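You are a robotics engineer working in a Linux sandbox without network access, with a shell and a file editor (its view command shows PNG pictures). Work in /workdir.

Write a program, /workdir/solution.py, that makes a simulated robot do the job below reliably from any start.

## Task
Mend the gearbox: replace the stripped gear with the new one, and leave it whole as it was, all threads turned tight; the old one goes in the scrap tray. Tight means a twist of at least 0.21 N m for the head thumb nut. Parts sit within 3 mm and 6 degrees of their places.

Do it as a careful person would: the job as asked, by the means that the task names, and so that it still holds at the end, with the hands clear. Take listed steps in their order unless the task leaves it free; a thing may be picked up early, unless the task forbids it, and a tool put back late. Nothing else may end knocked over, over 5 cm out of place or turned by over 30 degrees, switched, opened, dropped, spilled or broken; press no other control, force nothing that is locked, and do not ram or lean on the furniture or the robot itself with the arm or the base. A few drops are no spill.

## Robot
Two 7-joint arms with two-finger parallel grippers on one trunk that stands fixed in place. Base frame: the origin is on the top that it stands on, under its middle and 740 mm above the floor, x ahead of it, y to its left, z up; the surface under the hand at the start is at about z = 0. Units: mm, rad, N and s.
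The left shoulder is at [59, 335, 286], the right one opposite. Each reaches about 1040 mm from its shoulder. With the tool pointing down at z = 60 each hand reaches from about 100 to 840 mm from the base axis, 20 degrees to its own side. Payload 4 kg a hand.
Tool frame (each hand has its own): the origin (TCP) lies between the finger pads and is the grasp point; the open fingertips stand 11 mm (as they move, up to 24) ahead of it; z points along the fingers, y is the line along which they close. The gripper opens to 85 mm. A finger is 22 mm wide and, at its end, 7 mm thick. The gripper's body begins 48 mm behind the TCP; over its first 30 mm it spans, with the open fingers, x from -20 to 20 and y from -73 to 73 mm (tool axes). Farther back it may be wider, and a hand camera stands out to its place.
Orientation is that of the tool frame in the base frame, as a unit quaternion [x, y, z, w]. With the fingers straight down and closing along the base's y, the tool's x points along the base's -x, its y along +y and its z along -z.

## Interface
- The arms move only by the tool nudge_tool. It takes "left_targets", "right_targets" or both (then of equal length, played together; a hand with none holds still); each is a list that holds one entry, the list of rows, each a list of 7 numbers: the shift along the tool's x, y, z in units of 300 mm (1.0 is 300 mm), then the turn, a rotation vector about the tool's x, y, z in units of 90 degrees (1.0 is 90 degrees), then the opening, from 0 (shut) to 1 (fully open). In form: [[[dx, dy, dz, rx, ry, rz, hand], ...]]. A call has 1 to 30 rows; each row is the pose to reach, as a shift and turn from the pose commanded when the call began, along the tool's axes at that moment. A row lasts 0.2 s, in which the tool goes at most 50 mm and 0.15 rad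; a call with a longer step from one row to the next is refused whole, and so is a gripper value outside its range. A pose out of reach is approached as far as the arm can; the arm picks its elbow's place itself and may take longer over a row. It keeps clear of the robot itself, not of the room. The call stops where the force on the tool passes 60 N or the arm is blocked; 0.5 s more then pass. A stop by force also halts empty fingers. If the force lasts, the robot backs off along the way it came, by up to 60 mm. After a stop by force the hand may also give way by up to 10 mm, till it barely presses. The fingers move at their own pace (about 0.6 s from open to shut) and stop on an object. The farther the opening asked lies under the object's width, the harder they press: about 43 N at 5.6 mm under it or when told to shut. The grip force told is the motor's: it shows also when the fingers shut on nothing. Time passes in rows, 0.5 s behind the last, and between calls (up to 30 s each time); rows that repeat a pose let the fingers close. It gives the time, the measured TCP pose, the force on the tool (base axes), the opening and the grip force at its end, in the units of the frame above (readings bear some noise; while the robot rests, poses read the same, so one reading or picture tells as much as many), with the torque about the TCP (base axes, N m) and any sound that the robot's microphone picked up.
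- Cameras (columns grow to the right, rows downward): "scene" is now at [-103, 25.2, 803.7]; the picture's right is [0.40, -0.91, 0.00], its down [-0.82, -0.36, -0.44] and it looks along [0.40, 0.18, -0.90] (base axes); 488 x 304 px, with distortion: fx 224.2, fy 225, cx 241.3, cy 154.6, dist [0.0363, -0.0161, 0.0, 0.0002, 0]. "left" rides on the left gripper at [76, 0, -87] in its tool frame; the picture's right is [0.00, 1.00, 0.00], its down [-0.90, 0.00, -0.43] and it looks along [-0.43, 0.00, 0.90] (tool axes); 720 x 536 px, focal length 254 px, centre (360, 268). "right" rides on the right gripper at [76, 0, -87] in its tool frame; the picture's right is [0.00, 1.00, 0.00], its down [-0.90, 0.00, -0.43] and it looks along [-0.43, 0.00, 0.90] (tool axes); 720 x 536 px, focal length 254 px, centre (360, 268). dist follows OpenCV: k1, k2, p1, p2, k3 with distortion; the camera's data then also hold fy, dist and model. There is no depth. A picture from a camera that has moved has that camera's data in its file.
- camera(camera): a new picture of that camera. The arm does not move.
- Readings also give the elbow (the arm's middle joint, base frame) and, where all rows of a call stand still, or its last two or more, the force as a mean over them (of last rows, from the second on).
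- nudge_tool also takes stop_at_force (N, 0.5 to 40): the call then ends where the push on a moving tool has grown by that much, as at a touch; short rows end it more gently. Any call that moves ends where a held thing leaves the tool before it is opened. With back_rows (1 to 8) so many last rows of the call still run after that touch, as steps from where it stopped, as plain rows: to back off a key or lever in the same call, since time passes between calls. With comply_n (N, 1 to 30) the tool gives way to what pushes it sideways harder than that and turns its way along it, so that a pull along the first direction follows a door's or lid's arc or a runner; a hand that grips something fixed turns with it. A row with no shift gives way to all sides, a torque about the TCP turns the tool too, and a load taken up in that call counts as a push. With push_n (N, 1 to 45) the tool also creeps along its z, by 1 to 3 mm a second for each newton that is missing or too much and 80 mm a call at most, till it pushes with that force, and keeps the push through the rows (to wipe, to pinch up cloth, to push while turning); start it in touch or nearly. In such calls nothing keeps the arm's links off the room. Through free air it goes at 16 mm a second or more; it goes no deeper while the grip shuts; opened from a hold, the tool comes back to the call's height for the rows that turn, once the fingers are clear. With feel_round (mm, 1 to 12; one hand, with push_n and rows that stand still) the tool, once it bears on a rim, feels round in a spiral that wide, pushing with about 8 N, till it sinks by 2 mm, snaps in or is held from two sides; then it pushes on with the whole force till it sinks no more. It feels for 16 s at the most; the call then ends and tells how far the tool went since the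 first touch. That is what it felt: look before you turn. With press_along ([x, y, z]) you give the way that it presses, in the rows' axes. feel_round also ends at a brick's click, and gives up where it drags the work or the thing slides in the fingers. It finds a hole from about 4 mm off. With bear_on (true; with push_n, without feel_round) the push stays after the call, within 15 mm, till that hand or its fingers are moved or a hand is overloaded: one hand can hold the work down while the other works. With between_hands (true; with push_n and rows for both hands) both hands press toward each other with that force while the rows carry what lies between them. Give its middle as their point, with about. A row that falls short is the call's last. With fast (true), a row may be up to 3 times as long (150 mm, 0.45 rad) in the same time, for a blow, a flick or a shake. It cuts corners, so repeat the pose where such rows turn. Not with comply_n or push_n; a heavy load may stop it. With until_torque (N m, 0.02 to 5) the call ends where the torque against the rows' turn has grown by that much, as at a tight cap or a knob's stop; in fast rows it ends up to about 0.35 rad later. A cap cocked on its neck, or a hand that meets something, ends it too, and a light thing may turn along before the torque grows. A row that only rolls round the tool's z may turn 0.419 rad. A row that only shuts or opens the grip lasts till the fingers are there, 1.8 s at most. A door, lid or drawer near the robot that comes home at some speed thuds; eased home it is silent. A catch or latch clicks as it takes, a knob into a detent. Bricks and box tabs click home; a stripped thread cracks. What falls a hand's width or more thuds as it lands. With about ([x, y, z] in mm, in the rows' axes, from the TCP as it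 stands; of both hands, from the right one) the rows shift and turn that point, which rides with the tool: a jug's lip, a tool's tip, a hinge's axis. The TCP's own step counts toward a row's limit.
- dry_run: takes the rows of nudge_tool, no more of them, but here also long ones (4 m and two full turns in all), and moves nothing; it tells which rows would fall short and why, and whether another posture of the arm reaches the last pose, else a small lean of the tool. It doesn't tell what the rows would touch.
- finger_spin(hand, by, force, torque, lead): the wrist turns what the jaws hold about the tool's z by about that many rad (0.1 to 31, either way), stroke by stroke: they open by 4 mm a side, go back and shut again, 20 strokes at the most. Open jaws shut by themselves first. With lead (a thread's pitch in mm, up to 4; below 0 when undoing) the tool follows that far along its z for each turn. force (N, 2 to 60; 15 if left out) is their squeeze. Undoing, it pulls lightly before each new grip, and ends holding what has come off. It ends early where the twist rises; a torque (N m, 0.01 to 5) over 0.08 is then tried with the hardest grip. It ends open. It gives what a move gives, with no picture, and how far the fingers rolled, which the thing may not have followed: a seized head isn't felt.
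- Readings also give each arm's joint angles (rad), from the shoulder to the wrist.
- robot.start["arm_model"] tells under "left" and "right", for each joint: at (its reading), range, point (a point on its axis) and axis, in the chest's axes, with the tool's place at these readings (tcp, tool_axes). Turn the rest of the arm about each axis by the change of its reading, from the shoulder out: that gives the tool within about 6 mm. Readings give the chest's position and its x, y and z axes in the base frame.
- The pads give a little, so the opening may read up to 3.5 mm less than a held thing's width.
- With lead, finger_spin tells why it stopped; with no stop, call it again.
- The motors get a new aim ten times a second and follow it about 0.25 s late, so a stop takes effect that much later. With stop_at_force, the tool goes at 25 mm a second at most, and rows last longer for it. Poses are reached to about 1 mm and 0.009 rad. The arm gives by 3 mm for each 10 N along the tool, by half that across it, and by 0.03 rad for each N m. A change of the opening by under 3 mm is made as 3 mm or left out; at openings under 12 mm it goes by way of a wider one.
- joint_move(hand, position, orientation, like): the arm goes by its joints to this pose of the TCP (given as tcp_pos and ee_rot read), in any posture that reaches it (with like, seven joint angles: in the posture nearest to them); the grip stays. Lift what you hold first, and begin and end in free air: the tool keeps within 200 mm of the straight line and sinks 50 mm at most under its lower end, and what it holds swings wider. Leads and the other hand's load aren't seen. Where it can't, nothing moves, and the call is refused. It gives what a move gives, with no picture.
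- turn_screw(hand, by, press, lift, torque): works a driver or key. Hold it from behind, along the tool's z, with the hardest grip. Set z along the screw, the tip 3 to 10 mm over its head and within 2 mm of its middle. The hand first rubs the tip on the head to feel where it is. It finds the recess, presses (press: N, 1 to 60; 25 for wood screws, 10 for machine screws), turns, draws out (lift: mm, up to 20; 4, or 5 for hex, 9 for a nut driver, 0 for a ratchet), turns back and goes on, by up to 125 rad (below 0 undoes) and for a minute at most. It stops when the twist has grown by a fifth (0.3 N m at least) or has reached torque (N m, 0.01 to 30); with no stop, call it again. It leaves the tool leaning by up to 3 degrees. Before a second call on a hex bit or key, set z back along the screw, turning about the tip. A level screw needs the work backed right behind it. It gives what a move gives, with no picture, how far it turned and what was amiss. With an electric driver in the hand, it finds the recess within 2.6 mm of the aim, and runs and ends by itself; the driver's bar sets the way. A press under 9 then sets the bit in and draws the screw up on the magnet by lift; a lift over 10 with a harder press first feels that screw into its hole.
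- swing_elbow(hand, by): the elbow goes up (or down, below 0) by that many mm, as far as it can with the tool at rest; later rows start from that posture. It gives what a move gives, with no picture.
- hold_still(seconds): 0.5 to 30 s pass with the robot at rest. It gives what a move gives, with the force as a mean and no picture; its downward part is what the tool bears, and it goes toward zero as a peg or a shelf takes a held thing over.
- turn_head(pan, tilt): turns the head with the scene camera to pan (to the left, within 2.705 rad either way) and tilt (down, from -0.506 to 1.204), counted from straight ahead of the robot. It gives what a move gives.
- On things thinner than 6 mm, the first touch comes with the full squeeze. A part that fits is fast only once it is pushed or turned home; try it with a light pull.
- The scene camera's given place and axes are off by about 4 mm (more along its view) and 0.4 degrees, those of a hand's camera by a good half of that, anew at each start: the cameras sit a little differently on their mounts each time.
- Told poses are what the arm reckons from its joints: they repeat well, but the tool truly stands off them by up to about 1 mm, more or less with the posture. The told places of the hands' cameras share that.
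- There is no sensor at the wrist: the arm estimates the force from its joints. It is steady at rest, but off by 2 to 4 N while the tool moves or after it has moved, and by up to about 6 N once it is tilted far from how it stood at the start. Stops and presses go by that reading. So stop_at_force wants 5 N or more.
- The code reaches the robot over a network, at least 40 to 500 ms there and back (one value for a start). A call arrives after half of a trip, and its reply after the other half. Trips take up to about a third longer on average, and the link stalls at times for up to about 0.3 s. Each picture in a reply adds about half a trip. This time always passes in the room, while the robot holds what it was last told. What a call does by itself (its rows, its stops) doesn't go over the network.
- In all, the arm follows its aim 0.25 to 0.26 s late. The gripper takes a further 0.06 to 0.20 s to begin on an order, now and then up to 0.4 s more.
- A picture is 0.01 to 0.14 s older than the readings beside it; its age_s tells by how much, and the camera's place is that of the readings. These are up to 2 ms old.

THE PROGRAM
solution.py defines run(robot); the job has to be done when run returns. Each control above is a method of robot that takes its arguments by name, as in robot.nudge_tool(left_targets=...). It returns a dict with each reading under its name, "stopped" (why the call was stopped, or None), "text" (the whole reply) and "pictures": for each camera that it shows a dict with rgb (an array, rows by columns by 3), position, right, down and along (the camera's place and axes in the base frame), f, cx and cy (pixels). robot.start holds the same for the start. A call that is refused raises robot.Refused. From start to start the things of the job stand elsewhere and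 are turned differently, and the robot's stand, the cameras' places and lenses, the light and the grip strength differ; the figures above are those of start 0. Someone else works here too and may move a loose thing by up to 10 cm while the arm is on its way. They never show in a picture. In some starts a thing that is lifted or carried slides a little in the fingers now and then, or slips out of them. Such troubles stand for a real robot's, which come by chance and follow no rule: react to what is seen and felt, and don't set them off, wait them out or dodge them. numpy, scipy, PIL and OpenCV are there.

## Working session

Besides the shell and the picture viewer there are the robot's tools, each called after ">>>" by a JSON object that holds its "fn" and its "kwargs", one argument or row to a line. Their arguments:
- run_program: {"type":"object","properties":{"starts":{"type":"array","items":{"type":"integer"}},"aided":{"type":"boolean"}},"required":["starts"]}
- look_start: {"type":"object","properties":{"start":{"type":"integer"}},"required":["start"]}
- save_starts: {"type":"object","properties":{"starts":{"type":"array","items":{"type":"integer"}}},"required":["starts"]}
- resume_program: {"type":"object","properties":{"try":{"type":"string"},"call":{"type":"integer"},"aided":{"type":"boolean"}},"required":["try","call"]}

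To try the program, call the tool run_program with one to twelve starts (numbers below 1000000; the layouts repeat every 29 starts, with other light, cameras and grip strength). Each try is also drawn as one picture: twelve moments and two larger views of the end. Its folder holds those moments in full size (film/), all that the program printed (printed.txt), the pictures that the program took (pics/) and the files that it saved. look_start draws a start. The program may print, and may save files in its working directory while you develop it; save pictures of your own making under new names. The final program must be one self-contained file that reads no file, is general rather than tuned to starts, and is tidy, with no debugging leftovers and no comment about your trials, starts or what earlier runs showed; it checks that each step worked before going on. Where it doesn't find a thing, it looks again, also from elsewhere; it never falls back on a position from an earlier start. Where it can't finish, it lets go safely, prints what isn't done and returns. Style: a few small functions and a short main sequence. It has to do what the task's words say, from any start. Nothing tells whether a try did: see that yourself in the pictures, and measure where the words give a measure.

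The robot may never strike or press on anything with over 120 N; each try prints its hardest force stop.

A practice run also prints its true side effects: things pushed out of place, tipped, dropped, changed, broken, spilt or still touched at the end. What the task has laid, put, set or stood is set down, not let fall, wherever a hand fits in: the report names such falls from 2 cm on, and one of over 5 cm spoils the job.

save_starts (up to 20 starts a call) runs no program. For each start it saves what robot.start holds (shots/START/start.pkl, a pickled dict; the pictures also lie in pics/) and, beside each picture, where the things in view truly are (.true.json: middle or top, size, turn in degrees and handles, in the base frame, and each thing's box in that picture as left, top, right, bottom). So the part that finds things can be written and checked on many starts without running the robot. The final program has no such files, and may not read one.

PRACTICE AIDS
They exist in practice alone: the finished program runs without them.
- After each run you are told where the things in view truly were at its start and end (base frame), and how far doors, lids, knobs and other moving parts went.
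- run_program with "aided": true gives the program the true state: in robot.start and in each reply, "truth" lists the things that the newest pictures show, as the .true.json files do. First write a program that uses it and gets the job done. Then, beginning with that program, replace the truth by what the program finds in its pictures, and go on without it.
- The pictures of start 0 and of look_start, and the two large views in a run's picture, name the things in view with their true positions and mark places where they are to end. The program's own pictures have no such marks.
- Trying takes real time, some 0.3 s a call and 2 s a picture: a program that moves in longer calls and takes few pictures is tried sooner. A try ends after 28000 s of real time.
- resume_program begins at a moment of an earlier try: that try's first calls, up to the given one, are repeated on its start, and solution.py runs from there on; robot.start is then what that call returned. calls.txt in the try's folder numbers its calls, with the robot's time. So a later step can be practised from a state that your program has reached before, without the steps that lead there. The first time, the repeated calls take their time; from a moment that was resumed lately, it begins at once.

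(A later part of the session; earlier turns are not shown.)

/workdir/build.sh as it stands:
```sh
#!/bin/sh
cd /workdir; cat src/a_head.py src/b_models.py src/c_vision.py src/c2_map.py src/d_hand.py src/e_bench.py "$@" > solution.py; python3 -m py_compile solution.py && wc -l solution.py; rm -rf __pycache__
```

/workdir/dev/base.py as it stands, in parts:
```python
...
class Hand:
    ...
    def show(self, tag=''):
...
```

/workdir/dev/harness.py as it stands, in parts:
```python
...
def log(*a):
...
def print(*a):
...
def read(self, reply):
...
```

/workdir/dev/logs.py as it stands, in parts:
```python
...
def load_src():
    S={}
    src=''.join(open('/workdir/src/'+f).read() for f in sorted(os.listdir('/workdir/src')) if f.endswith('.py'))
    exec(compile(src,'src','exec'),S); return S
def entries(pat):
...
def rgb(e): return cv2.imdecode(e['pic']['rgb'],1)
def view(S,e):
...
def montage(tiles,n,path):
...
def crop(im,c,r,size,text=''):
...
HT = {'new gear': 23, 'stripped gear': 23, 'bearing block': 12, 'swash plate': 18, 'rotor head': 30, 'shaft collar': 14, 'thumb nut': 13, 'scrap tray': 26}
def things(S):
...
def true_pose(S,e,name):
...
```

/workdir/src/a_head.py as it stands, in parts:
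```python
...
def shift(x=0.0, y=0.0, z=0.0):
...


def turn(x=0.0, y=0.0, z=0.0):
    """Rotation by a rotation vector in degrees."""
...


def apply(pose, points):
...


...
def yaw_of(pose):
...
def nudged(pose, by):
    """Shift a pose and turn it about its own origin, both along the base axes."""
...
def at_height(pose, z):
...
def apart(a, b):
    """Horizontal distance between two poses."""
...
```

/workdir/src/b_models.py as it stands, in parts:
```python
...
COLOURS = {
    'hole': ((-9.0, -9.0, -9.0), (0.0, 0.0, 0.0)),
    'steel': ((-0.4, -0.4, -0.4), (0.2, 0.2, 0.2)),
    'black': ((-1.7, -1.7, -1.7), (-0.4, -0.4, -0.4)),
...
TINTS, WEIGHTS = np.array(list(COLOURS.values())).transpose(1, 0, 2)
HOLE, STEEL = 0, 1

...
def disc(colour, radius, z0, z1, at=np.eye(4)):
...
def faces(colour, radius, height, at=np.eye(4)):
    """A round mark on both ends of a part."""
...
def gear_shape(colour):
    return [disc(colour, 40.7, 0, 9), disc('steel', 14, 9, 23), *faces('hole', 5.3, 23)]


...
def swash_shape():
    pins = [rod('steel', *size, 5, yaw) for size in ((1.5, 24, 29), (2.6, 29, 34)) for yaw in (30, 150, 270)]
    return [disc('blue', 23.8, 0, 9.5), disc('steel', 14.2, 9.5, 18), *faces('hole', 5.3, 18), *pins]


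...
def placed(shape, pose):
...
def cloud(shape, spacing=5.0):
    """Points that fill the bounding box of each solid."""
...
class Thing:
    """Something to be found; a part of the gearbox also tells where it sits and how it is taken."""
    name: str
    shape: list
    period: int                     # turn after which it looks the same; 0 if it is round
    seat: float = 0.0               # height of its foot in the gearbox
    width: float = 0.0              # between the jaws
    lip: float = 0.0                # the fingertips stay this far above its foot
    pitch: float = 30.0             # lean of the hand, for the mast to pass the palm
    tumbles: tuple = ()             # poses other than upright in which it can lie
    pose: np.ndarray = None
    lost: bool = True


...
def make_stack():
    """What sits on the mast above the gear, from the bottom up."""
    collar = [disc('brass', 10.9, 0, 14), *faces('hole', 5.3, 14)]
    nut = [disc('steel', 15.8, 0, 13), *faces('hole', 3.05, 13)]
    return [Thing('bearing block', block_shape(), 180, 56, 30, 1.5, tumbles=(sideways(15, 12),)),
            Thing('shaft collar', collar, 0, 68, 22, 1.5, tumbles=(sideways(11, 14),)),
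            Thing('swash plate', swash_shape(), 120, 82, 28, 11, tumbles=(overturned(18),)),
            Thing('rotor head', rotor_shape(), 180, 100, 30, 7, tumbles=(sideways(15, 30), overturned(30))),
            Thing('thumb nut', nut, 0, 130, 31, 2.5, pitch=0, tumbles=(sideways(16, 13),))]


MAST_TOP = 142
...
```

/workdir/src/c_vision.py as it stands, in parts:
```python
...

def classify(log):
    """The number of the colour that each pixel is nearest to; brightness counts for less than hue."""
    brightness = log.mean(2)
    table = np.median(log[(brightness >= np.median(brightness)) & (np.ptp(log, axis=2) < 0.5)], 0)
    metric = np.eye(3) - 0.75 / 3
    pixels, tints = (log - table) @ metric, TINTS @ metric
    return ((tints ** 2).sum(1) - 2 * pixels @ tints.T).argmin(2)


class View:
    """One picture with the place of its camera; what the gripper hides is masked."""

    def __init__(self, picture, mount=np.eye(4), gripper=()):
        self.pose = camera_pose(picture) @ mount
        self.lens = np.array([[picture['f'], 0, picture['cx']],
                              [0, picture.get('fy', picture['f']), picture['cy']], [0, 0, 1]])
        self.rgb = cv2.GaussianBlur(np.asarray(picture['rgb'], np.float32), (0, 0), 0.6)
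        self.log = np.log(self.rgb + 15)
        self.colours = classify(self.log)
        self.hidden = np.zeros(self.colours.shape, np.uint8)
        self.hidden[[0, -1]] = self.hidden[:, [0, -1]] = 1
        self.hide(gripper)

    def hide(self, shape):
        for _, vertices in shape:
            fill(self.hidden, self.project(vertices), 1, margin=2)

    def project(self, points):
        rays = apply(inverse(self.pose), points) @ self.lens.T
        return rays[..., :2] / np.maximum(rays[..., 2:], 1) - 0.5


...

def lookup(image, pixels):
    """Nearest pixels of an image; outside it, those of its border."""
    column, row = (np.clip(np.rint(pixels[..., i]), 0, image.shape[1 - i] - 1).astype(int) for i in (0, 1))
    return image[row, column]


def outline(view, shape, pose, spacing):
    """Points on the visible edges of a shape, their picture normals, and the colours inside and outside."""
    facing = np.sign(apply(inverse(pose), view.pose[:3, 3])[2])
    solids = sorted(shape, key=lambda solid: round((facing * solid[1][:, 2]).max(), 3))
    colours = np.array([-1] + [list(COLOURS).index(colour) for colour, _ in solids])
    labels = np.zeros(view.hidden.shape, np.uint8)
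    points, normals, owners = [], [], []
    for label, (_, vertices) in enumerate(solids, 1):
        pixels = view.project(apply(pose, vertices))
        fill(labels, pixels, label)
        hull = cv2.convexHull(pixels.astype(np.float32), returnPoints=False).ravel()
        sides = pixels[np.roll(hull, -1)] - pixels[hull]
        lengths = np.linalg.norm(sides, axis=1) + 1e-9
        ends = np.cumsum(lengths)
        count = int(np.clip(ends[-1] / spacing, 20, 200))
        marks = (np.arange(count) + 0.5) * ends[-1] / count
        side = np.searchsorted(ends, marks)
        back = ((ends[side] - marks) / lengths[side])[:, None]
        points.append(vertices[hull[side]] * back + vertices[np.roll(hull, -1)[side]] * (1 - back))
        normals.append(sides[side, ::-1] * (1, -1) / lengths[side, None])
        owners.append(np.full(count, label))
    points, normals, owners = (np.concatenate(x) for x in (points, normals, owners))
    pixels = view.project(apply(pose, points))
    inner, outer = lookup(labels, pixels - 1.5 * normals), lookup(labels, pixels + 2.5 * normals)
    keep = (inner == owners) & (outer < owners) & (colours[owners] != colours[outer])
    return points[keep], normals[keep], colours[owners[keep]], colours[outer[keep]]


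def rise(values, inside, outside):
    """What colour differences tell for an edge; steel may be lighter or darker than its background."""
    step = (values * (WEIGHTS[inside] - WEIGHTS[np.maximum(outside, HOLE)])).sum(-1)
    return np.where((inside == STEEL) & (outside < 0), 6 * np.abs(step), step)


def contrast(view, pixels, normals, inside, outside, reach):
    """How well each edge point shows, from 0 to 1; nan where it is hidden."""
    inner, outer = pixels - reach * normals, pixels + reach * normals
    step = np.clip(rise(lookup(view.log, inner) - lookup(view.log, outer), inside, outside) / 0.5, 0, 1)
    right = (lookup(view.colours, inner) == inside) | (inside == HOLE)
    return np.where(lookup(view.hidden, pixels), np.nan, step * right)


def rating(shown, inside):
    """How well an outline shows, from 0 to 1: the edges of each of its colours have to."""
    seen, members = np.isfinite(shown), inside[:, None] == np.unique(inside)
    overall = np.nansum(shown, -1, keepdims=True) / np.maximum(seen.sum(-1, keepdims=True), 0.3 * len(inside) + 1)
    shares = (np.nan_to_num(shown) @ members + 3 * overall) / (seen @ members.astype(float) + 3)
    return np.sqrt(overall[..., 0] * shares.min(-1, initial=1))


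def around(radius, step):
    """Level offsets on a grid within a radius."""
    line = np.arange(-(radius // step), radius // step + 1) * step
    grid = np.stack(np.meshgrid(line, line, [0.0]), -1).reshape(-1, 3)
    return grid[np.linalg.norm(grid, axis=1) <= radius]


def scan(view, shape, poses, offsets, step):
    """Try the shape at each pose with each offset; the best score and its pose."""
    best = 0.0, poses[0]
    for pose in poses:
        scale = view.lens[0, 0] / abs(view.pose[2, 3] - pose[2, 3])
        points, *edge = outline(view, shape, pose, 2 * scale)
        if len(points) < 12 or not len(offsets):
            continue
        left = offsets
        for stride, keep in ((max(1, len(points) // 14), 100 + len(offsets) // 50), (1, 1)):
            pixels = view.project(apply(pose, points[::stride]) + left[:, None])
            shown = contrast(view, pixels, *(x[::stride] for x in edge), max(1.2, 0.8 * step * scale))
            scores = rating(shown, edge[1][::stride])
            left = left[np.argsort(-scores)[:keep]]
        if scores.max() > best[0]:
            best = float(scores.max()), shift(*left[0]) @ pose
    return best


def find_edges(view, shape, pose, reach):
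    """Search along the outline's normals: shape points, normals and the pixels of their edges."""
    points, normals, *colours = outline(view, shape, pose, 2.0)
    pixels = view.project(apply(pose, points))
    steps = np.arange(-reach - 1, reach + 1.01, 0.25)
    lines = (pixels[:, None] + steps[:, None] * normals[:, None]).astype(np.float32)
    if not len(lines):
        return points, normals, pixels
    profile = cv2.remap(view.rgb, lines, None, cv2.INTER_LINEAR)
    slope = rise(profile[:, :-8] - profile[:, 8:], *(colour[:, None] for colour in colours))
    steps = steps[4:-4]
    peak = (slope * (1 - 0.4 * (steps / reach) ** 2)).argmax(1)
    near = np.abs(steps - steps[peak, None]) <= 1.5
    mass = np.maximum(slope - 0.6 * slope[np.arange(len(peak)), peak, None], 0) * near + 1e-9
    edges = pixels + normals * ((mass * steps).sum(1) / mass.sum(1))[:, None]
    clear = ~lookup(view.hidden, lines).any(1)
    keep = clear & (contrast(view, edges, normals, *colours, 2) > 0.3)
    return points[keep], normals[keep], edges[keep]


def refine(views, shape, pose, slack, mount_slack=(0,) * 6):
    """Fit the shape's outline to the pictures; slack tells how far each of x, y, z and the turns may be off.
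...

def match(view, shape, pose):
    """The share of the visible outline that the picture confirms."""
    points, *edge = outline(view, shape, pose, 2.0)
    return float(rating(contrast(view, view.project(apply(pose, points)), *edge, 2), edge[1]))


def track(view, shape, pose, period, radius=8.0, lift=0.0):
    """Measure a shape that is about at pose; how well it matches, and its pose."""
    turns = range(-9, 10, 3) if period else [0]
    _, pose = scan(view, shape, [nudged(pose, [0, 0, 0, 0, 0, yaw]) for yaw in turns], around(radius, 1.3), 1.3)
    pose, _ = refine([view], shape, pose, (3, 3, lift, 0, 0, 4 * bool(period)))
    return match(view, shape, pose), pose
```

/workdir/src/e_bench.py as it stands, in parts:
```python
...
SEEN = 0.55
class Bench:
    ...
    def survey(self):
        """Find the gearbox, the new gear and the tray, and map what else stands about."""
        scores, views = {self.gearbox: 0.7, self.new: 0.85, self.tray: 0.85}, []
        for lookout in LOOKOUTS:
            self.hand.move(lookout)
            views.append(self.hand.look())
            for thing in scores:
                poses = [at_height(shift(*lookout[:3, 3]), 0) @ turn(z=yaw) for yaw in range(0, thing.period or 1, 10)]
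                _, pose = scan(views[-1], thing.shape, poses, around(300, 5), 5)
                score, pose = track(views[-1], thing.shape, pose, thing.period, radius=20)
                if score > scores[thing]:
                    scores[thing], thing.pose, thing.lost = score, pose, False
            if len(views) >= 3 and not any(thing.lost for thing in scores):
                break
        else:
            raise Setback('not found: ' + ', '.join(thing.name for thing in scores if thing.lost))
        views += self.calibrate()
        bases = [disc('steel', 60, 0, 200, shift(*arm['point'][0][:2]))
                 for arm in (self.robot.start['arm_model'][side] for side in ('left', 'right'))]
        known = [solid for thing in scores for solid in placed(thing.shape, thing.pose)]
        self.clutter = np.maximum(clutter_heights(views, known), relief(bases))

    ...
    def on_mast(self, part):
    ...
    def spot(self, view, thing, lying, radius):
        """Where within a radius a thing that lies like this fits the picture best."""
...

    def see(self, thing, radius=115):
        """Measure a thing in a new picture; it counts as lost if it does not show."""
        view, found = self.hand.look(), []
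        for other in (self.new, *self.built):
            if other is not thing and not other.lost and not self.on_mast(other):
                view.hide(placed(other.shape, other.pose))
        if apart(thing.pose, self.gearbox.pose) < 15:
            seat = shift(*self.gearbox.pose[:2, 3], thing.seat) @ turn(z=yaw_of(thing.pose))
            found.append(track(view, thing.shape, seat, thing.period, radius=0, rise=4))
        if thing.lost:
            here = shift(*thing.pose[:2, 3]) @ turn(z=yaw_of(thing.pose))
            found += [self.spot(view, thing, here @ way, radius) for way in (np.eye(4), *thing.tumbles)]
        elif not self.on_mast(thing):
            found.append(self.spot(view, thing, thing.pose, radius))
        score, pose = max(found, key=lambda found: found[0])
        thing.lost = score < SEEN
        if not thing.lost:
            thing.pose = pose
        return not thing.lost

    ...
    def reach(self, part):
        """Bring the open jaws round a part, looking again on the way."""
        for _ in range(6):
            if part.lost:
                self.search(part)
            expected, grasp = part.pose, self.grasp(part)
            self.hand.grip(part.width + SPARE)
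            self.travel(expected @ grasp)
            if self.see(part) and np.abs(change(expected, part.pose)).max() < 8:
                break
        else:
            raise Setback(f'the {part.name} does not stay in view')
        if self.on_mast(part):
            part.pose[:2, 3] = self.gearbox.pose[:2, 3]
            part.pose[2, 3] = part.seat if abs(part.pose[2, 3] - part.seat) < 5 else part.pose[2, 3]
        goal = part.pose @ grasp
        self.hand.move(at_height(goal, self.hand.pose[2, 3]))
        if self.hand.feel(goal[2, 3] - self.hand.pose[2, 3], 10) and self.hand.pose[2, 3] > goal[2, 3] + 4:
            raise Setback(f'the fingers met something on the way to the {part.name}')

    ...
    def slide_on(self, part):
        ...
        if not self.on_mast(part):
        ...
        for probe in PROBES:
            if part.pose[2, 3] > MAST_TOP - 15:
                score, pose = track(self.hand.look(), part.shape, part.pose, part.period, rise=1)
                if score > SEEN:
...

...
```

```bash
cd /workdir && python3 - <<'E'
def sub(path, old, new):
    s=open(path).read(); assert s.count(old)==1,(path,old,s.count(old)); open(path,'w').write(s.replace(old,new))
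b='src/b_models.py'; c='src/c_vision.py'
sub(b,"""    'hole': ((-9.0, -9.0, -9.0), (0.0, 0.0, 0.0)),
""","""    'background': ((-9.0, -9.0, -9.0), (0.0, 0.0, 0.0)),
    'hole': ((-9.0, -9.0, -9.0), (-0.2, -0.2, -0.2)),
""")
sub(b,"HOLE, STEEL = 0, 1","BACKGROUND, HOLE, STEEL = range(3)")
sub(c,"np.array([-1] + [list","np.array([BACKGROUND] + [list")
sub(c,"WEIGHTS[np.maximum(outside, HOLE)]","WEIGHTS[outside]")
sub(c,"(outside < 0)","(outside == BACKGROUND)")
sub(c,"""        self.lens = np.array([[picture['f'], 0, picture['cx']],
                              [0, picture.get('fy', picture['f']), picture['cy']], [0, 0, 1]])
""","""        self.lens = np.array([[picture['f'], 0, picture['cx']], [0, picture['f'], picture['cy']], [0, 0, 1]])
""")
E
cat > /tmp/c4.py <<'E'
import sys; sys.path.insert(0,'/workdir/dev')
from logs import *
S=load_src(); TH=things(S); globals().update({k:S[k] for k in 'shift turn apply inverse placed track apart change wrap nudged disc outline contrast'.split()})
PAL=np.array([(0,0,0),(0,0,0),(200,200,200),(30,30,30),(255,0,0),(0,200,0),(0,0,255),(255,200,0),(200,160,120)],np.uint8)
tiles=[]
for spec in sys.argv[1:]:
    r,i,name=spec.split(':'); name=[n for n in TH if name in n][0]; e=[e for e in entries(f'*{r}') if e['i']==int(i)][-1]; v=view(S,e); th=TH[name]; P=true_pose(S,e,name)
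    s,Q=track(v,th.shape,P,th.period,3); pts,*ed=outline(v,th.shape,Q,2.0); px=v.project(apply(Q,pts)); sh=contrast(v,px,*ed,2)
    print(spec,round(s,2),{list(S['COLOURS'])[k]:round(float(np.nanmean(sh[ed[1]==k])),2) for k in np.unique(ed[1])})
    c=px.mean(0).round(); r=int(np.abs(px-c).max()*1.2+4)
    a=crop(rgb(e),c,r,250,spec); b=cv2.resize(cv2.getRectSubPix(PAL[v.colours],(2*r,2*r),(c[0]+.5,c[1]+.5)),(250,250),interpolation=0)
    for p,q in zip(px,sh):
        if np.isfinite(q): cv2.circle(a,tuple(((p-c+r)*125/r).astype(int)),1,(int(255*(1-q)),int(255*q),0),-1)
    tiles.append(np.vstack([a,b]))
montage(tiles,6,'/workdir/m.png')
E
python3 /tmp/c4.py 021_start37:17:stripped 021_start45:22:stripped 021_start43:13:new 021_start57:7:new 021_start50:24:collar 021_start45:6:tray
```

```text
021_start37:17:stripped 0.49 {'hole': 0.54, 'steel': 0.87, 'tan': 0.41}
021_start45:22:stripped 0.41 {'hole': 1.0, 'steel': 0.52, 'tan': 0.35}
021_start43:13:new 0.57 {'hole': 0.83, 'steel': 0.42, 'green': 0.96}
021_start57:7:new 0.5 {'hole': 0.19, 'steel': 0.35, 'green': 0.93}
021_start50:24:collar 0.56 {'hole': 1.0, 'brass': 0.5}
021_start45:6:tray 0.51 {'red': 0.51}
```

View /workdir/m.png

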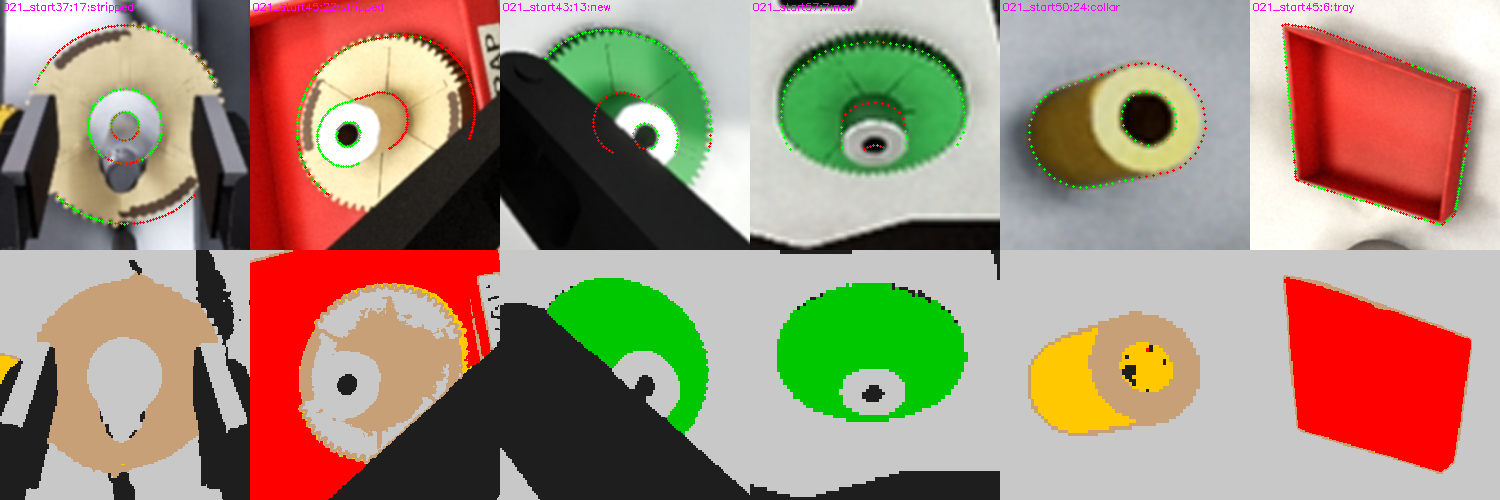

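```bash
cd /workdir && python3 - <<'E'
def sub(path, old, new):
    s=open(path).read(); assert s.count(old)==1,(path,old,s.count(old)); open(path,'w').write(s.replace(old,new))
b='src/b_models.py'; c='src/c_vision.py'
s=open(c).read()
i=s.index('def classify'); j=s.index('class View')
s=s[:i]+'''def classify(log):
    """For each pixel, which of the colours it may have; brightness counts for less than hue."""
    brightness = log.mean(2)
    table = np.median(log[(brightness >= np.median(brightness)) & (np.ptp(log, axis=2) < 0.5)], 0)
    metric = np.eye(3) - 0.25
    pixels, tints = (log - table) @ metric, TINTS @ metric
    misses = np.sqrt(np.abs((pixels ** 2).sum(2, keepdims=True) - 2 * pixels @ tints.T + (tints ** 2).sum(1)))
    return (misses < misses.min(2, keepdims=True) + 0.25) | (np.arange(len(tints)) == HOLE)


'''+s[j:]
open(c,'w').write(s)
sub(c,"np.zeros(self.colours.shape, np.uint8)","np.zeros(self.log.shape[:2], np.uint8)")
sub(c,'''def lookup(image, pixels):
''','''def lookup(image, pixels, *layer):
''')
sub(c,"    return image[row, column]","    return image[(row, column, *layer)]")
sub(c,'''    right = (lookup(view.colours, inner) == inside) | (inside == HOLE)
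    return np.where(lookup(view.hidden, pixels), np.nan, step * right)''','''    return np.where(lookup(view.hidden, pixels), np.nan, step * lookup(view.colours, inner, inside))''')
sub(b,"disc('steel', 14, 9, 23)","disc('steel', 14, 22, 23)")
sub(b,"disc('steel', 14.2, 9.5, 18)","disc('steel', 14.2, 17, 18)")
E
time OMP_NUM_THREADS=1 OPENBLAS_NUM_THREADS=1 python3 /tmp/c3.py '021_*' | grep -v "bearing\|rotor head \(held\|near\)"
```

```text
new gear   far   37 s [0.58 0.92 1.  ] xy [2.33 6.84] z [0. 0.] yaw 0.0 50#7
new gear   held   8 s [0.8  0.82 0.84] xy [0.82 1.49] z [-0.55  0.6 ] yaw 0.0 50#22
new gear   mast   8 s [0.97 0.97 0.98] xy [0.82 1.22] z [-0.98  1.36] yaw 0.0 45#24
new gear   mid    8 s [0.85 0.88 0.94] xy [0.96 1.98] z [0. 0.] yaw 0.0 43#13
new gear   near   8 s [0.97 0.99 1.  ] xy [0.72 1.29] z [0. 0.] yaw 0.0 44#21
rotor head far    9 s [0.85 0.91 0.96] xy [1.11 1.63] z [0. 0.] yaw 0.6 37#29
rotor head mast  19 s [0.88 0.89 0.95] xy [0.68 1.28] z [-2.41  1.31] yaw 0.6 45#9
rotor head mid  101 s [0.65 0.8  0.91] xy [1.09 2.73] z [0. 0.] yaw 0.7 37#12
scrap tray far    3 s [0.73 0.74 0.77] xy [5.36 5.56] z [0. 0.] yaw 0.2 45#4
scrap tray mid    1 s [0.93 0.93 0.93] xy [1.87 1.87] z [0. 0.] yaw 0.3 45#22
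scrap tray near  16 s [0.76 0.88 1.  ] xy [0.7  1.26] z [0. 0.] yaw 0.6 44#19
shaft coll far   10 s [1. 1. 1.] xy [1.98 2.57] z [0. 0.] yaw 0.0 57#15
shaft coll held   8 s [0.92 0.94 0.96] xy [0.55 1.03] z [-1.06  0.22] yaw 0.0 37#28
shaft coll mast  23 s [0.64 0.68 0.97] xy [0.63 1.71] z [0.05 4.94] yaw 0.0 45#32
shaft coll mid   48 s [0.37 0.9  1.  ] xy [1.69 2.95] z [0. 0.] yaw 0.0 49#24
shaft coll near  21 s [1. 1. 1.] xy [0.71 2.19] z [0. 0.] yaw 0.0 29#16
stripped g held   8 s [0.59 0.62 0.73] xy [0.69 1.35] z [-1.2   1.44] yaw 0.0 29#21
stripped g mast  12 s [0.69 0.7  0.77] xy [0.58 1.6 ] z [-3.06 -0.58] yaw 0.0 37#17
stripped g mid    1 s [0.62 0.62 0.62] xy [1.97 1.97] z [0. 0.] yaw 0.0 45#22
stripped g near  21 s [0.72 0.79 0.85] xy [0.71 1.58] z [0. 0.] yaw 0.0 45#21
swash plat far   10 s [0.83 0.86 0.89] xy [1.5  2.75] z [0. 0.] yaw 1.5 45#33
swash plat held   7 s [0.88 0.89 0.92] xy [0.85 1.33] z [-0.52  0.53] yaw 0.7 29#34
swash plat mast  21 s [0.97 0.99 1.  ] xy [0.87 1.46] z [-0.94  1.51] yaw 0.8 37#11
swash plat mid   73 s [0.86 0.88 0.91] xy [1.46 2.84] z [0. 0.] yaw 3.2 30#15
swash plat near  19 s [0.92 0.95 0.97] xy [0.47 2.28] z [0. 0.] yaw 1.5 57#12
thumb nut  far   26 s [0.81 0.89 0.96] xy [0.86 2.49] z [0. 0.] yaw 0.0 53#9
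thumb nut  held   6 s [0.82 0.84 0.87] xy [0.79 1.59] z [-0.18  0.76] yaw 0.0 30#40
thumb nut  mast  24 s [0.68 0.73 0.9 ] xy [0.78 1.68] z [-1.07  1.67] yaw 0.0 30#41
thumb nut  mid  134 s [0.39 0.75 0.91] xy [0.83 4.23] z [0. 0.] yaw 0.0 37#27
thumb nut  near  18 s [0.27 0.67 0.84] xy [1.24 4.52] z [0. 0.] yaw 0.0 45#8
real	2m38.049s
user	4m49.759s
sys	0m20.011s
```

```bash
cd /workdir && sed -i 's/PAL\[v.colours\]/PAL[2+v.colours[...,2:][...,::-1].argmax(2).__rsub__(5)]/' /tmp/c4.py && python3 /tmp/c4.py 021_start45:8:nut 021_start37:27:nut 021_start44:36:nut 021_start45:32:collar 021_start49:24:collar 021_start30:41:nut
```

```text
021_start45:8:nut 0.31 {'hole': 0.06, 'steel': 0.81}
021_start37:27:nut 0.39 {'hole': 0.05, 'steel': 1.0}
021_start44:36:nut 0.68 {'hole': 1.0, 'steel': 0.65}
021_start45:32:collar 0.48 {'hole': 0.72, 'brass': 0.43}
021_start49:24:collar 0.38 {'hole': 0.31, 'brass': 0.48}
021_start30:41:nut 0.68 {'hole': 1.0, 'steel': 0.65}
```

View /workdir/m.png

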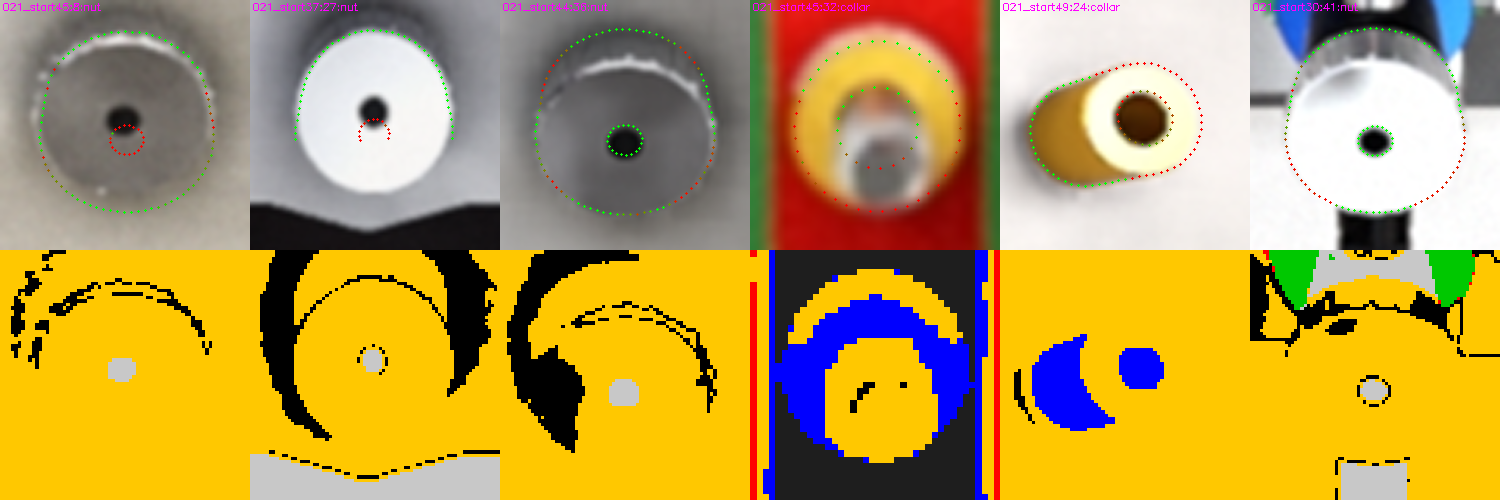

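```bash
cd /workdir && python3 - <<'E'
def sub(path, old, new):
    s=open(path).read(); assert s.count(old)==1,(path,old,s.count(old)); open(path,'w').write(s.replace(old,new))
def between(path, a, b, new):
    s=open(path).read(); i=s.index(a); j=s.index(b,i); open(path,'w').write(s[:i]+new+s[j:])
b='src/b_models.py'; c='src/c_vision.py'; d='src/d_hand.py'; e='src/e_bench.py'; a='src/a_head.py'
sub(b,"nut = [disc('steel', 15.8, 0, 13), *faces('hole', 3.05, 13)]","nut = [disc('background', 15.8, 0, 13), *faces('steel', 15.6, 13), *faces('hole', 3.05, 13)]")
sub(c,"keep = (inner == owners) & (outer < owners) & (colours[owners] != colours[outer])",
      "keep = (inner == owners) & (outer < owners) & (colours[owners] != colours[outer]) & (colours[owners] != BACKGROUND)")
between(c,"def track(","\n\n\n",'''def track(view, shape, pose, period, offsets=around(8, 1.3), lift=0.0):
    """Measure a shape that is about at pose plus one of the offsets; how well it matches, and its pose."""
    turns = range(-9, 10, 3) if period else [0]
    _, pose = scan(view, shape, [nudged(pose, [0, 0, 0, 0, 0, yaw]) for yaw in turns], offsets, 1.3)
    pose, _ = refine([view], shape, pose, (3, 3, lift, 0, 0, 4 * bool(period)))
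    return match(view, shape, pose), pose''')
sub(e,"thing.period, radius=20)","thing.period, around(20, 1.3))")
sub(e,"part.period, rise=1)","part.period, lift=1)")
between(e,"        if apart(thing.pose, self.gearbox.pose) < 15:","        if thing.lost:",'''        if thing.lost or self.on_mast(thing):
            found.append(self.spot_on_mast(view, thing))
''')
sub(e,'''    def see(self, thing, radius=115):''','''    def spot_on_mast(self, view, part):
        """How far down the mast a part sits, and how it is turned."""
        axis, found = at_height(self.gearbox.pose, 0), []
        for z in np.arange(part.seat, MAST_TOP + 4, 14):
            masked = view.without(placed([disc('steel', 5, min(z + part.height, MAST_TOP), MAST_TOP)], axis))
            yaws = np.arange(0, part.period if part.lost else 0, 18) if part.period and part.lost else [0]
            poses = [shift(*axis[:2, 3], z) @ turn(z=yaw_of(part.pose) + yaw) for yaw in yaws]
            found.append(scan(masked, part.shape, poses, around(2, 2), 3) + (masked,))
        _, pose, masked = max(found, key=lambda found: found[0])
        return track(masked, part.shape, pose, part.period, around(0, 1), lift=4)

    def see(self, thing, radius=115):''')
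E
sed -n '/def spot(/,/def search/p' src/e_bench.py | head -5 >/dev/null; grep -n "hide(" src/*.py
```

```text
src/c2_map.py:30:    view.hide(known)
src/c_vision.py:30:        self.hide(gripper)
src/c_vision.py:32:    def hide(self, shape):
src/e_bench.py:104:                view.hide(placed(other.shape, other.pose))
```

```bash
cd /workdir && cat > dev/ed.py <<'E'
def sub(path, old, new):
    s=open(path).read(); assert s.count(old)==1,(path,old,s.count(old)); open(path,'w').write(s.replace(old,new))
def between(path, a, b, new):
    s=open(path).read(); assert s.count(a)==1,(a,s.count(a)); i=s.index(a); j=s.index(b,i+1) if b else len(s); open(path,'w').write(s[:i]+new+s[j:])
A,B,C,M,D,E=('/workdir/src/'+f for f in 'a_head.py b_models.py c_vision.py c2_map.py d_hand.py e_bench.py'.split())
E
python3 - <<'X'
exec(open('/workdir/dev/ed.py').read())
sub(B,"    tumbles: tuple = ()  ","    play: float = 15.0              # seen this near to its seat, it can be nowhere else\n    tumbles: tuple = ()  ")
sub(B,"56, 30, 1.5, tumbles","56, 30, 1.5, play=7, tumbles")
sub(B,"pitch=0, tumbles","pitch=0, play=3, tumbles")
between(E,"    def spot_on_mast","    def search",'''    def spot_on_mast(self, view, part):
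        """How far down the mast a part is, and how it is turned."""
        top = part.seat + cloud(part.shape)[:, 2].max()
        if top < MAST_TOP:
            view.hide(placed([disc('steel', 5, top, MAST_TOP)], self.gearbox.pose))
        pose = shift(*self.gearbox.pose[:2, 3], part.pose[2, 3]) @ turn(z=yaw_of(part.pose))
        if part.lost:
            poses = [at_height(pose, z) @ turn(z=yaw) for yaw in range(0, part.period or 1, 10)
                     for z in np.arange(part.seat, MAST_TOP + 5, 7)]
            _, pose = scan(view, part.shape, poses, around(2, 2), 3)
        score, pose = track(view, part.shape, pose, part.period, around(0, 1), lift=4)
        pose[:3, 3] = *self.gearbox.pose[:2, 3], part.seat if abs(pose[2, 3] - part.seat) < part.play else pose[2, 3]
        return score, pose

    def see(self, thing, radius=115):
        """Measure a thing in a new picture; it counts as lost if it does not show."""
        view, found = self.hand.look(), []
        for other in (self.new, *self.built):
            if other is not thing and not other.lost and not self.on_mast(other):
                view.hide(placed(other.shape, other.pose))
        if thing.seat and (thing.lost or self.on_mast(thing)):
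            found.append(self.spot_on_mast(view, thing))
        if thing.lost:
            here = shift(*thing.pose[:2, 3]) @ turn(z=yaw_of(thing.pose))
            found += [self.spot(view, thing, here @ way, radius) for way in (np.eye(4), *thing.tumbles)]
        elif not self.on_mast(thing):
            found.append(self.spot(view, thing, thing.pose, radius))
        score, pose = max(found, key=lambda found: found[0])
        thing.lost = score < SEEN
        if not thing.lost:
            thing.pose = pose
        return not thing.lost

''')
sub(E,'''        if self.on_mast(part):
            part.pose[:2, 3] = self.gearbox.pose[:2, 3]
            part.pose[2, 3] = part.seat if abs(part.pose[2, 3] - part.seat) < 5 else part.pose[2, 3]
''','')
X
cat >> dev/logs.py <<'E'
def bench_at(S,e):
    class H0:
        held=None
        def look(self): return view(S,e)
    b=S['Bench'].__new__(S['Bench']); b.hand=H0(); T=things(S); b.old,b.new,b.tray=T['stripped gear'],T['new gear'],T['scrap tray']
    b.stack=[T[n] for n in ('bearing block','shaft collar','swash plate','rotor head','thumb nut')]; b.built=[b.old,*b.stack]
    b.gearbox=T['gearbox']=S['Thing']('gearbox',S['PLATE'],360); b.clutter=e['clutter']
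    for n,t in T.items():
        p,t.lost=e['state'][n]; t.pose=None if p is None else p.copy()
    if e['held']: b.hand.held=T[e['held']]
    return b,T
E
cat > /tmp/c5.py <<'E'
import sys; sys.path.insert(0,'/workdir/dev')
from logs import *
from multiprocessing import Pool
S=load_src(); np.set_printoptions(precision=2,suppress=True,linewidth=200); globals().update({k:S[k] for k in 'shift turn apply inverse placed track apart change wrap nudged disc tilt_of'.split()})
NAMES=sys.argv[2].split(',')
def job(e):
    out=[]; rng=np.random.default_rng(e['i']); tag=e['run'][-2:]+'#'+str(e['i'])
    if e['by']!='see' or e['held']: return out
    for name in [n for n in HT if any(k in n for k in NAMES)]:
        b,T=bench_at(S,e); th=T[name]; P=true_pose(S,e,name); v=view(S,e)
        for o in b.built+[b.new]:
            if o is not th and not o.lost and not b.on_mast(o): v.hide(placed(o.shape,o.pose))
        here=shift(*e['tool'][:2,3]); vis=P is not None and P[2,3]<8 and apart(P,here)<110 and np.mean(S['lookup'](v.hidden,v.project(apply(P,S['cloud'](th.shape)))))<0.3
        if not vis and (P is not None and apart(P,here)<170 and P[2,3]<8): continue
        if not vis and e['i']%2: continue
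        if not vis and P is not None and P[2,3]>8: th.lost=False
        else: th.lost=True
        r=[b.spot(v,th,here@w,115) for w in (np.eye(4),*th.tumbles)]
        if vis: out.append((name,'pos',r[0][0],apart(r[0][1],P),max(x[0] for x in r[1:]),tag))
        else: out.append((name,'neg',r[0][0],0,max(x[0] for x in r[1:]),tag+str(max(r,key=lambda x:x[0])[1][:3,3].round())))
    return out
R=sum(Pool(2).map(job,list(entries(sys.argv[1])),1),[])
for k in sorted({r[:2] for r in R}):
    rs=[r for r in R if r[:2]==k]; a=np.array([r[2:5] for r in rs])
    if k[1]=='pos': print(k,len(a),'s',np.percentile(a[:,0],[0,10,50]),'err',np.percentile(a[:,1],[50,90,100]),'tumble wins',(a[:,2]>a[:,0]).sum(),'tumble s',np.percentile(a[:,2],[50,100]),[r[-1] for r in rs if r[3]>4 or r[2]<0.6 or r[4]>r[2]])
    else: print(k,len(a),'up',np.percentile(a[:,0],[50,90,100]),'tumble',np.percentile(a[:,2],[50,90,100]),[r[-1] for r in sorted(rs,key=lambda r:-max(r[2],r[4]))[:4]])
E
export OMP_NUM_THREADS=1 OPENBLAS_NUM_THREADS=1; time python3 /tmp/c5.py '021_*[479]' nut,collar
```

```text
('shaft collar', 'neg') 49 up [0.11 0.3  0.62] tumble [0.07 0.44 0.78] ['49#26[ 374. -133.   17.]', '29#26[374. -83.  17.]', '44#26[ 303. -135.   51.]', '37#26[ 300. -138.   52.]']
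('shaft collar', 'pos') 12 s [1. 1. 1.] err [0.83 2.06 2.19] tumble wins 0 tumble s [0.59 0.68] []
('thumb nut', 'neg') 18 up [0.64 0.86 0.99] tumble [0.39 0.96 1.  ] ['37#38[321. -86.  46.]', '29#24[ 131. -102.   12.]', '37#16[ 132. -208.   16.]', '57#16[ 119. -132.   28.]']
('thumb nut', 'pos') 24 s [0.25 0.51 1.  ] err [  1.39  76.01 104.51] tumble wins 5 tumble s [0.69 1.  ] ['29#12', '29#36', '37#8', '37#14', '44#14', '44#27', '44#36', '49#8', '49#10', '49#36']
real	0m30.691s
user	0m57.239s
sys	0m2.360s
```

```bash
cd /workdir && cat > /tmp/c6.py <<'E'
import sys; sys.path.insert(0,'/workdir/dev')
from logs import *
S=load_src(); globals().update({k:S[k] for k in 'shift turn apply inverse placed track apart change wrap nudged disc outline contrast'.split()})
tiles=[]
for spec in sys.argv[2:]:
    r,i=spec.split('#'); name=[n for n in HT if sys.argv[1] in n][0]; e=[e for e in entries(f'021_start{r}') if e['i']==int(i)][-1]; b,T=bench_at(S,e); th=T[name]; th.lost=True; v=view(S,e); P=true_pose(S,e,name)
    for o in b.built+[b.new]:
        if o is not th and not o.lost and not b.on_mast(o): v.hide(placed(o.shape,o.pose))
    here=shift(*e['tool'][:2,3]); res=[b.spot(v,th,here@w,115) for w in (np.eye(4),*th.tumbles)]; s,Q=max(res,key=lambda x:x[0]); col=[]
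    for s,Q in ((s,Q),track(v,th.shape,P,th.period) if P is not None else (s,Q)):
        pts,*ed=outline(v,th.shape,Q,2.0); px=v.project(apply(Q,pts)); sh=contrast(v,px,*ed,2); c=px.mean(0).round(); r=50
        im=rgb(e).copy(); im[v.hidden>0]=im[v.hidden>0]//2+np.array([0,0,100],np.uint8); a=crop(im,c,r,200,f"{spec} {s:.2f} t{S['tilt_of'](Q):.0f}")
        for p,q in zip(px,sh): cv2.circle(a,tuple(((p-c+r)*100/r).astype(int)),1,(int(255*(1-q)),int(255*q),0) if np.isfinite(q) else (0,255,255),-1)
        col.append(a)
    tiles.append(np.vstack(col))
montage(tiles,7,'/workdir/m.png')
E
python3 /tmp/c6.py nut 29#12 29#36 37#8 37#14 44#14 44#27 44#36 49#8 49#10 49#36 37#38 29#24 37#16 57#16
```

```text
(no output)
```

View /workdir/m.png

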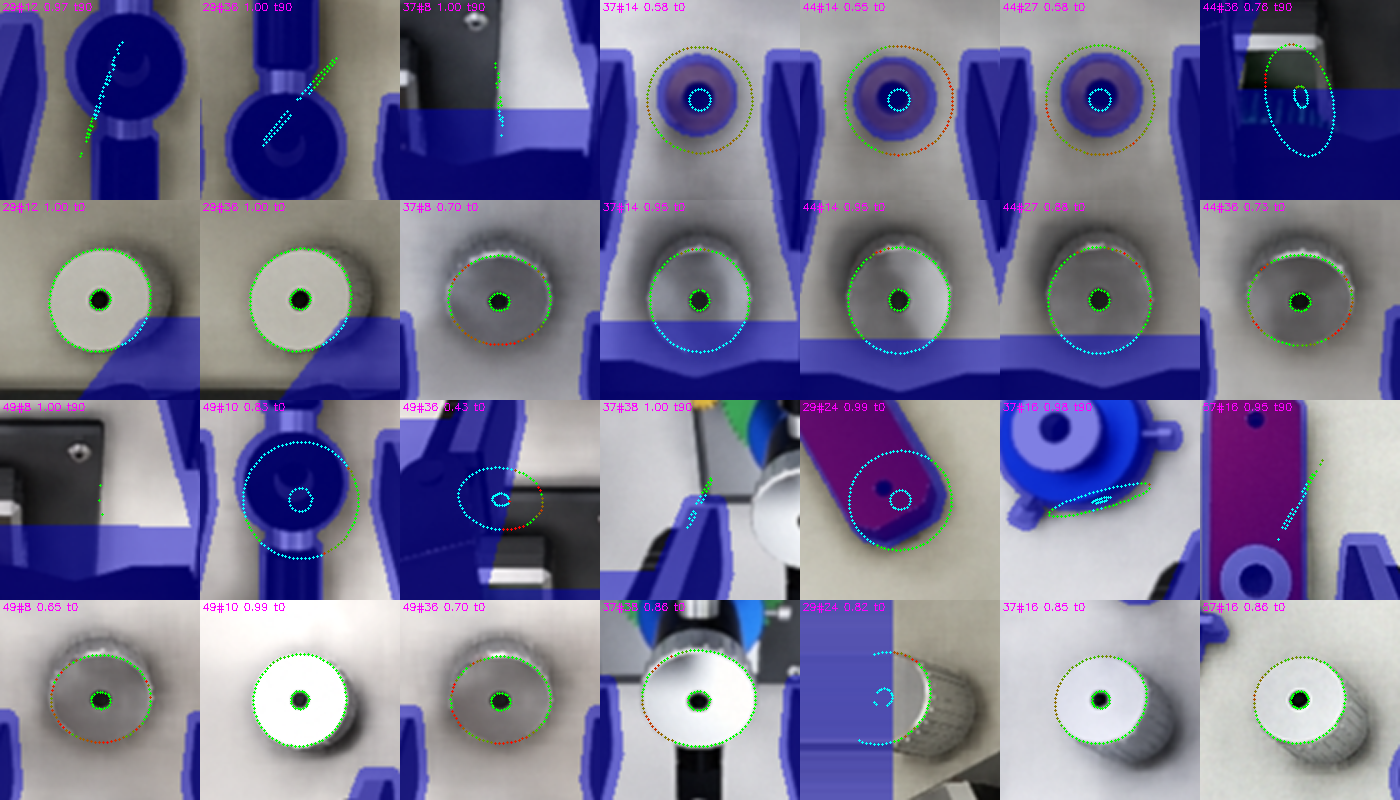

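```bash
cd /workdir && python3 - <<'X'
exec(open('/workdir/dev/ed.py').read())
between(C,"def rating(","def around",'''def rating(shown, inside, exposed):
    """How well an outline shows, from 0 to 1: the edges of each of its colours have to.

    Hidden edges count as missing where less than the share exposed is in sight.
    """
    members = (inside[:, None] == np.unique(inside)).astype(float)
    hits, due = np.nan_to_num(shown) @ members, np.maximum(np.isfinite(shown) @ members, exposed * members.sum(0))
    overall = hits.sum(-1, keepdims=True) / (due.sum(-1, keepdims=True) + 1)
    return np.sqrt(overall[..., 0] * ((hits + 3 * overall) / (due + 3)).min(-1, initial=1)) * np.any(inside != STEEL)


''')
sub(C,"def scan(view, shape, poses, offsets, step):","def scan(view, shape, poses, offsets, step, exposed=0.75):")
sub(C,"rating(shown, edge[1][::stride])","rating(shown, edge[1][::stride], exposed)")
sub(C,"def match(view, shape, pose):","def match(view, shape, pose, exposed=0.05):")
sub(C,"*edge, 2), edge[1]))","*edge, 2), edge[1], exposed))")
between(C,"def track(","\n\n\n",'''def track(view, shape, pose, period, offsets=around(8, 1.3), lift=0.0, exposed=0.75):
    """Measure a shape that is about at pose plus one of the offsets; how well it matches, and its pose."""
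    turns = range(-9, 10, 3) if period else [0]
    _, pose = scan(view, shape, [nudged(pose, [0, 0, 0, 0, 0, yaw]) for yaw in turns], offsets, 1.3, exposed)
    pose, _ = refine([view], shape, pose, (3, 3, lift, 0, 0, 4 * bool(period)))
    return match(view, shape, pose, exposed), pose''')
X
grep -n "track(\|scan(\|match(" src/e_bench.py; export OMP_NUM_THREADS=1 OPENBLAS_NUM_THREADS=1; time python3 /tmp/c5.py '021_*' nut,collar
```

```text
31:                _, pose = scan(views[-1], thing.shape, poses, around(300, 5), 5)
32:                score, pose = track(views[-1], thing.shape, pose, thing.period, around(20, 1.3))
53:                _, box.pose = max((track(views[0], box.shape, box.pose @ turn(z=half), 360) for half in (0, 180)),
56:        if min(match(view, box.shape, box.pose) for view in views) < SEEN:
85:        _, pose = scan(view, thing.shape, poses, places - [*lying[:2, 3], 0], 4)
86:        return track(view, thing.shape, pose, period)
97:            _, pose = scan(view, part.shape, poses, around(2, 2), 3)
98:        score, pose = track(view, part.shape, pose, part.period, around(0, 1), lift=4)
272:                score, pose = track(self.hand.look(), part.shape, part.pose, part.period, lift=1)
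('shaft collar', 'neg') 103 up [0.07 0.23 0.35] tumble [0.05 0.26 0.46] ['49#38[ 375. -136.   17.]', '37#38[ 324. -138.   17.]', '50#38[ 324. -139.   17.]', '43#12[ 394. -362.   32.]']
('shaft collar', 'pos') 23 s [0.99 0.99 0.99] err [0.74 1.63 2.19] tumble wins 0 tumble s [0.59 0.67] []
('thumb nut', 'neg') 31 up [0.25 0.61 0.85] tumble [0.24 0.64 0.82] ['30#16[ 149. -163.    0.]', '30#24[ 149. -162.    0.]', '44#24[ 136. -177.   16.]', '44#16[ 134. -177.   16.]']
('thumb nut', 'pos') 51 s [0.25 0.73 0.99] err [ 0.85  1.75 71.89] tumble wins 1 tumble s [0.37 0.71] ['37#8', '44#36', '49#36']
real	0m59.812s
user	1m53.134s
sys	0m4.302s
```

```bash
cd /workdir && python3 /tmp/c6.py nut 37#8 44#36 49#36 30#16 30#24 44#24 44#16
```

```text
(no output)
```

View /workdir/m.png

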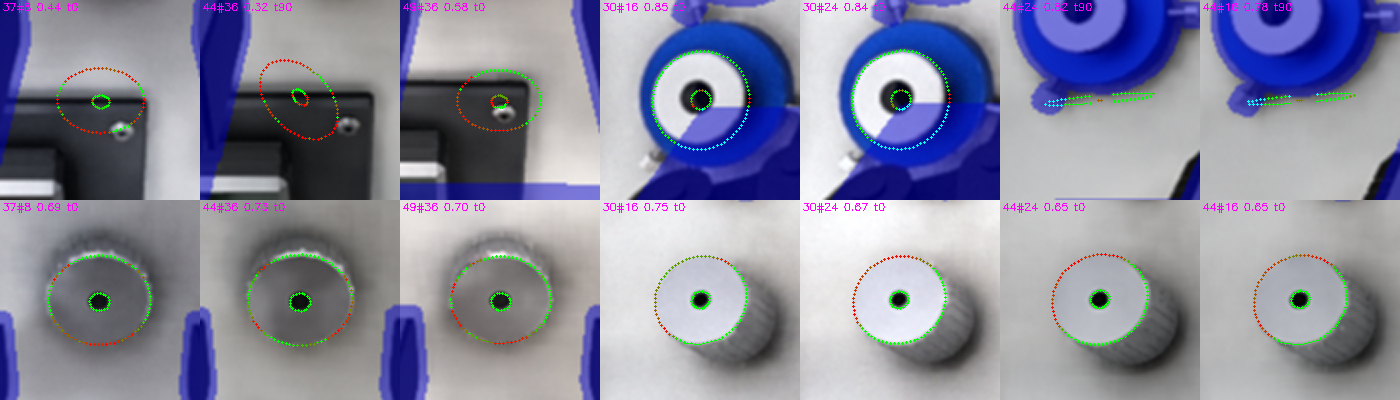

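```bash
cd /workdir && python3 - <<'X'
exec(open('/workdir/dev/ed.py').read())
sub(C,"np.any(inside != STEEL)","(10 * np.sum(inside != STEEL) > len(inside))")
between(C,"def scan(","def find_edges",'''def scan(view, shape, poses, offsets, step, exposed=0.75):
    """Try the shape at each pose with each offset, then closer round the best ones; the top score and its pose."""
    best = 0.0, poses[0]
    for pose in poses:
        scale = view.lens[0, 0] / abs(view.pose[2, 3] - pose[2, 3])
        points, *edge = outline(view, shape, pose, 2 * scale)
        if len(points) < 12 or not len(offsets):
            continue

        def ranked(tried, stride, reach):
            pixels = view.project(apply(pose, points[::stride]) + tried[:, None])
            shown = contrast(view, pixels, *(x[::stride] for x in edge), max(1.5, reach * scale))
            scores = rating(shown, edge[1][::stride], exposed)
            return scores.max(), tried[np.argsort(-scores)]

        _, left = ranked(offsets, max(1, len(points) // 16), 0.8 * step)
        _, left = ranked(left[:100 + len(left) // 50], 1, 0.8 * step)
        score, left = ranked((left[:20, None] + around(step / 2, step / 3)).reshape(-1, 3), 1, 0.4 * step)
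        if score > best[0]:
            best = float(score), shift(*left[0]) @ pose
    return best


''')
X
export OMP_NUM_THREADS=1 OPENBLAS_NUM_THREADS=1; time python3 /tmp/c5.py '021_*' nut,collar; time python3 /tmp/c5.py '021_*[49]' block,swash,rotor,gear
```

```text
('shaft collar', 'neg') 103 up [0.07 0.25 0.36] tumble [0.06 0.29 0.48] ['44#38[ 328. -138.   17.]', '49#38[ 376. -128.   17.]', '50#38[ 324. -139.   17.]', '55#38[ 323. -126.   17.]']
('shaft collar', 'pos') 23 s [0.99 0.99 0.99] err [0.74 1.63 2.19] tumble wins 0 tumble s [0.61 0.7 ] []
('thumb nut', 'neg') 31 up [0.28 0.63 0.85] tumble [0.26 0.71 0.76] ['30#16[ 149. -163.    0.]', '30#24[ 149. -162.    0.]', '55#38[271. -73.  22.]', '50#38[279. -81.   6.]']
('thumb nut', 'pos') 51 s [0.65 0.73 0.99] err [0.85 1.41 2.  ] tumble wins 1 tumble s [0.48 0.95] ['30#8']
('bearing block', 'neg') 36 up [0.1  0.25 0.46] tumble [0.11 0.27 0.57] ['29#32[330. -90.  57.]', '44#26[ 252. -125.   55.]', '49#26[ 329. -128.   58.]', '49#32[ 300. -126.   58.]']
('bearing block', 'pos') 7 s [1. 1. 1.] err [0.69 2.17 2.32] tumble wins 0 tumble s [0.52 0.53] []
('new gear', 'neg') 42 up [0.01 0.11 0.15] tumble [0.01 0.15 0.19] ['49#26[ 255. -126.   29.]', '49#38[ 327. -161.  112.]', '44#26[ 207. -124.   29.]', '44#38[ 279. -160.  114.]']
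('new gear', 'pos') 3 s [0.85 0.85 0.86] err [0.55 0.74 0.78] tumble wins 0 tumble s [0.21 0.24] []
('rotor head', 'neg') 22 up [0.27 0.43 0.5 ] tumble [0.28 0.5  0.51] ['44#38[ 265. -124.  121.]', '44#30[ 246. -207.   36.]', '44#12[ 234. -213.    6.]', '49#38[ 316. -124.  122.]']
('rotor head', 'pos') 11 s [0.8  0.86 0.95] err [0.63 1.43 1.89] tumble wins 2 tumble s [0.9  0.99] ['29#10', '29#12']
('stripped gear', 'neg') 39 up [0.04 0.11 0.13] tumble [0.06 0.13 0.21] ['49#38[312. -61.  29.]', '44#38[267. -62.  29.]', '29#38[ 314. -115.  127.]', '29#16[ 251. -374.   53.]']
('stripped gear', 'pos') 8 s [0.66 0.67 0.74] err [0.61 1.02 1.28] tumble wins 0 tumble s [0.26 0.35] []
('swash plate', 'neg') 29 up [0.04 0.19 0.24] tumble [0.04 0.23 0.3 ] ['44#38[ 300. -128.   58.]', '49#38[ 276. -122.   24.]', '49#32[ 278. -103.   24.]', '44#32[ 229. -101.    6.]']
('swash plate', 'pos') 11 s [0.92 0.93 0.95] err [0.71 2.14 2.28] tumble wins 0 tumble s [0.57 0.66] []
real	1m4.753s
user	2m3.163s
sys	0m3.938s

real	1m53.985s
user	3m39.674s
sys	0m4.825s
```

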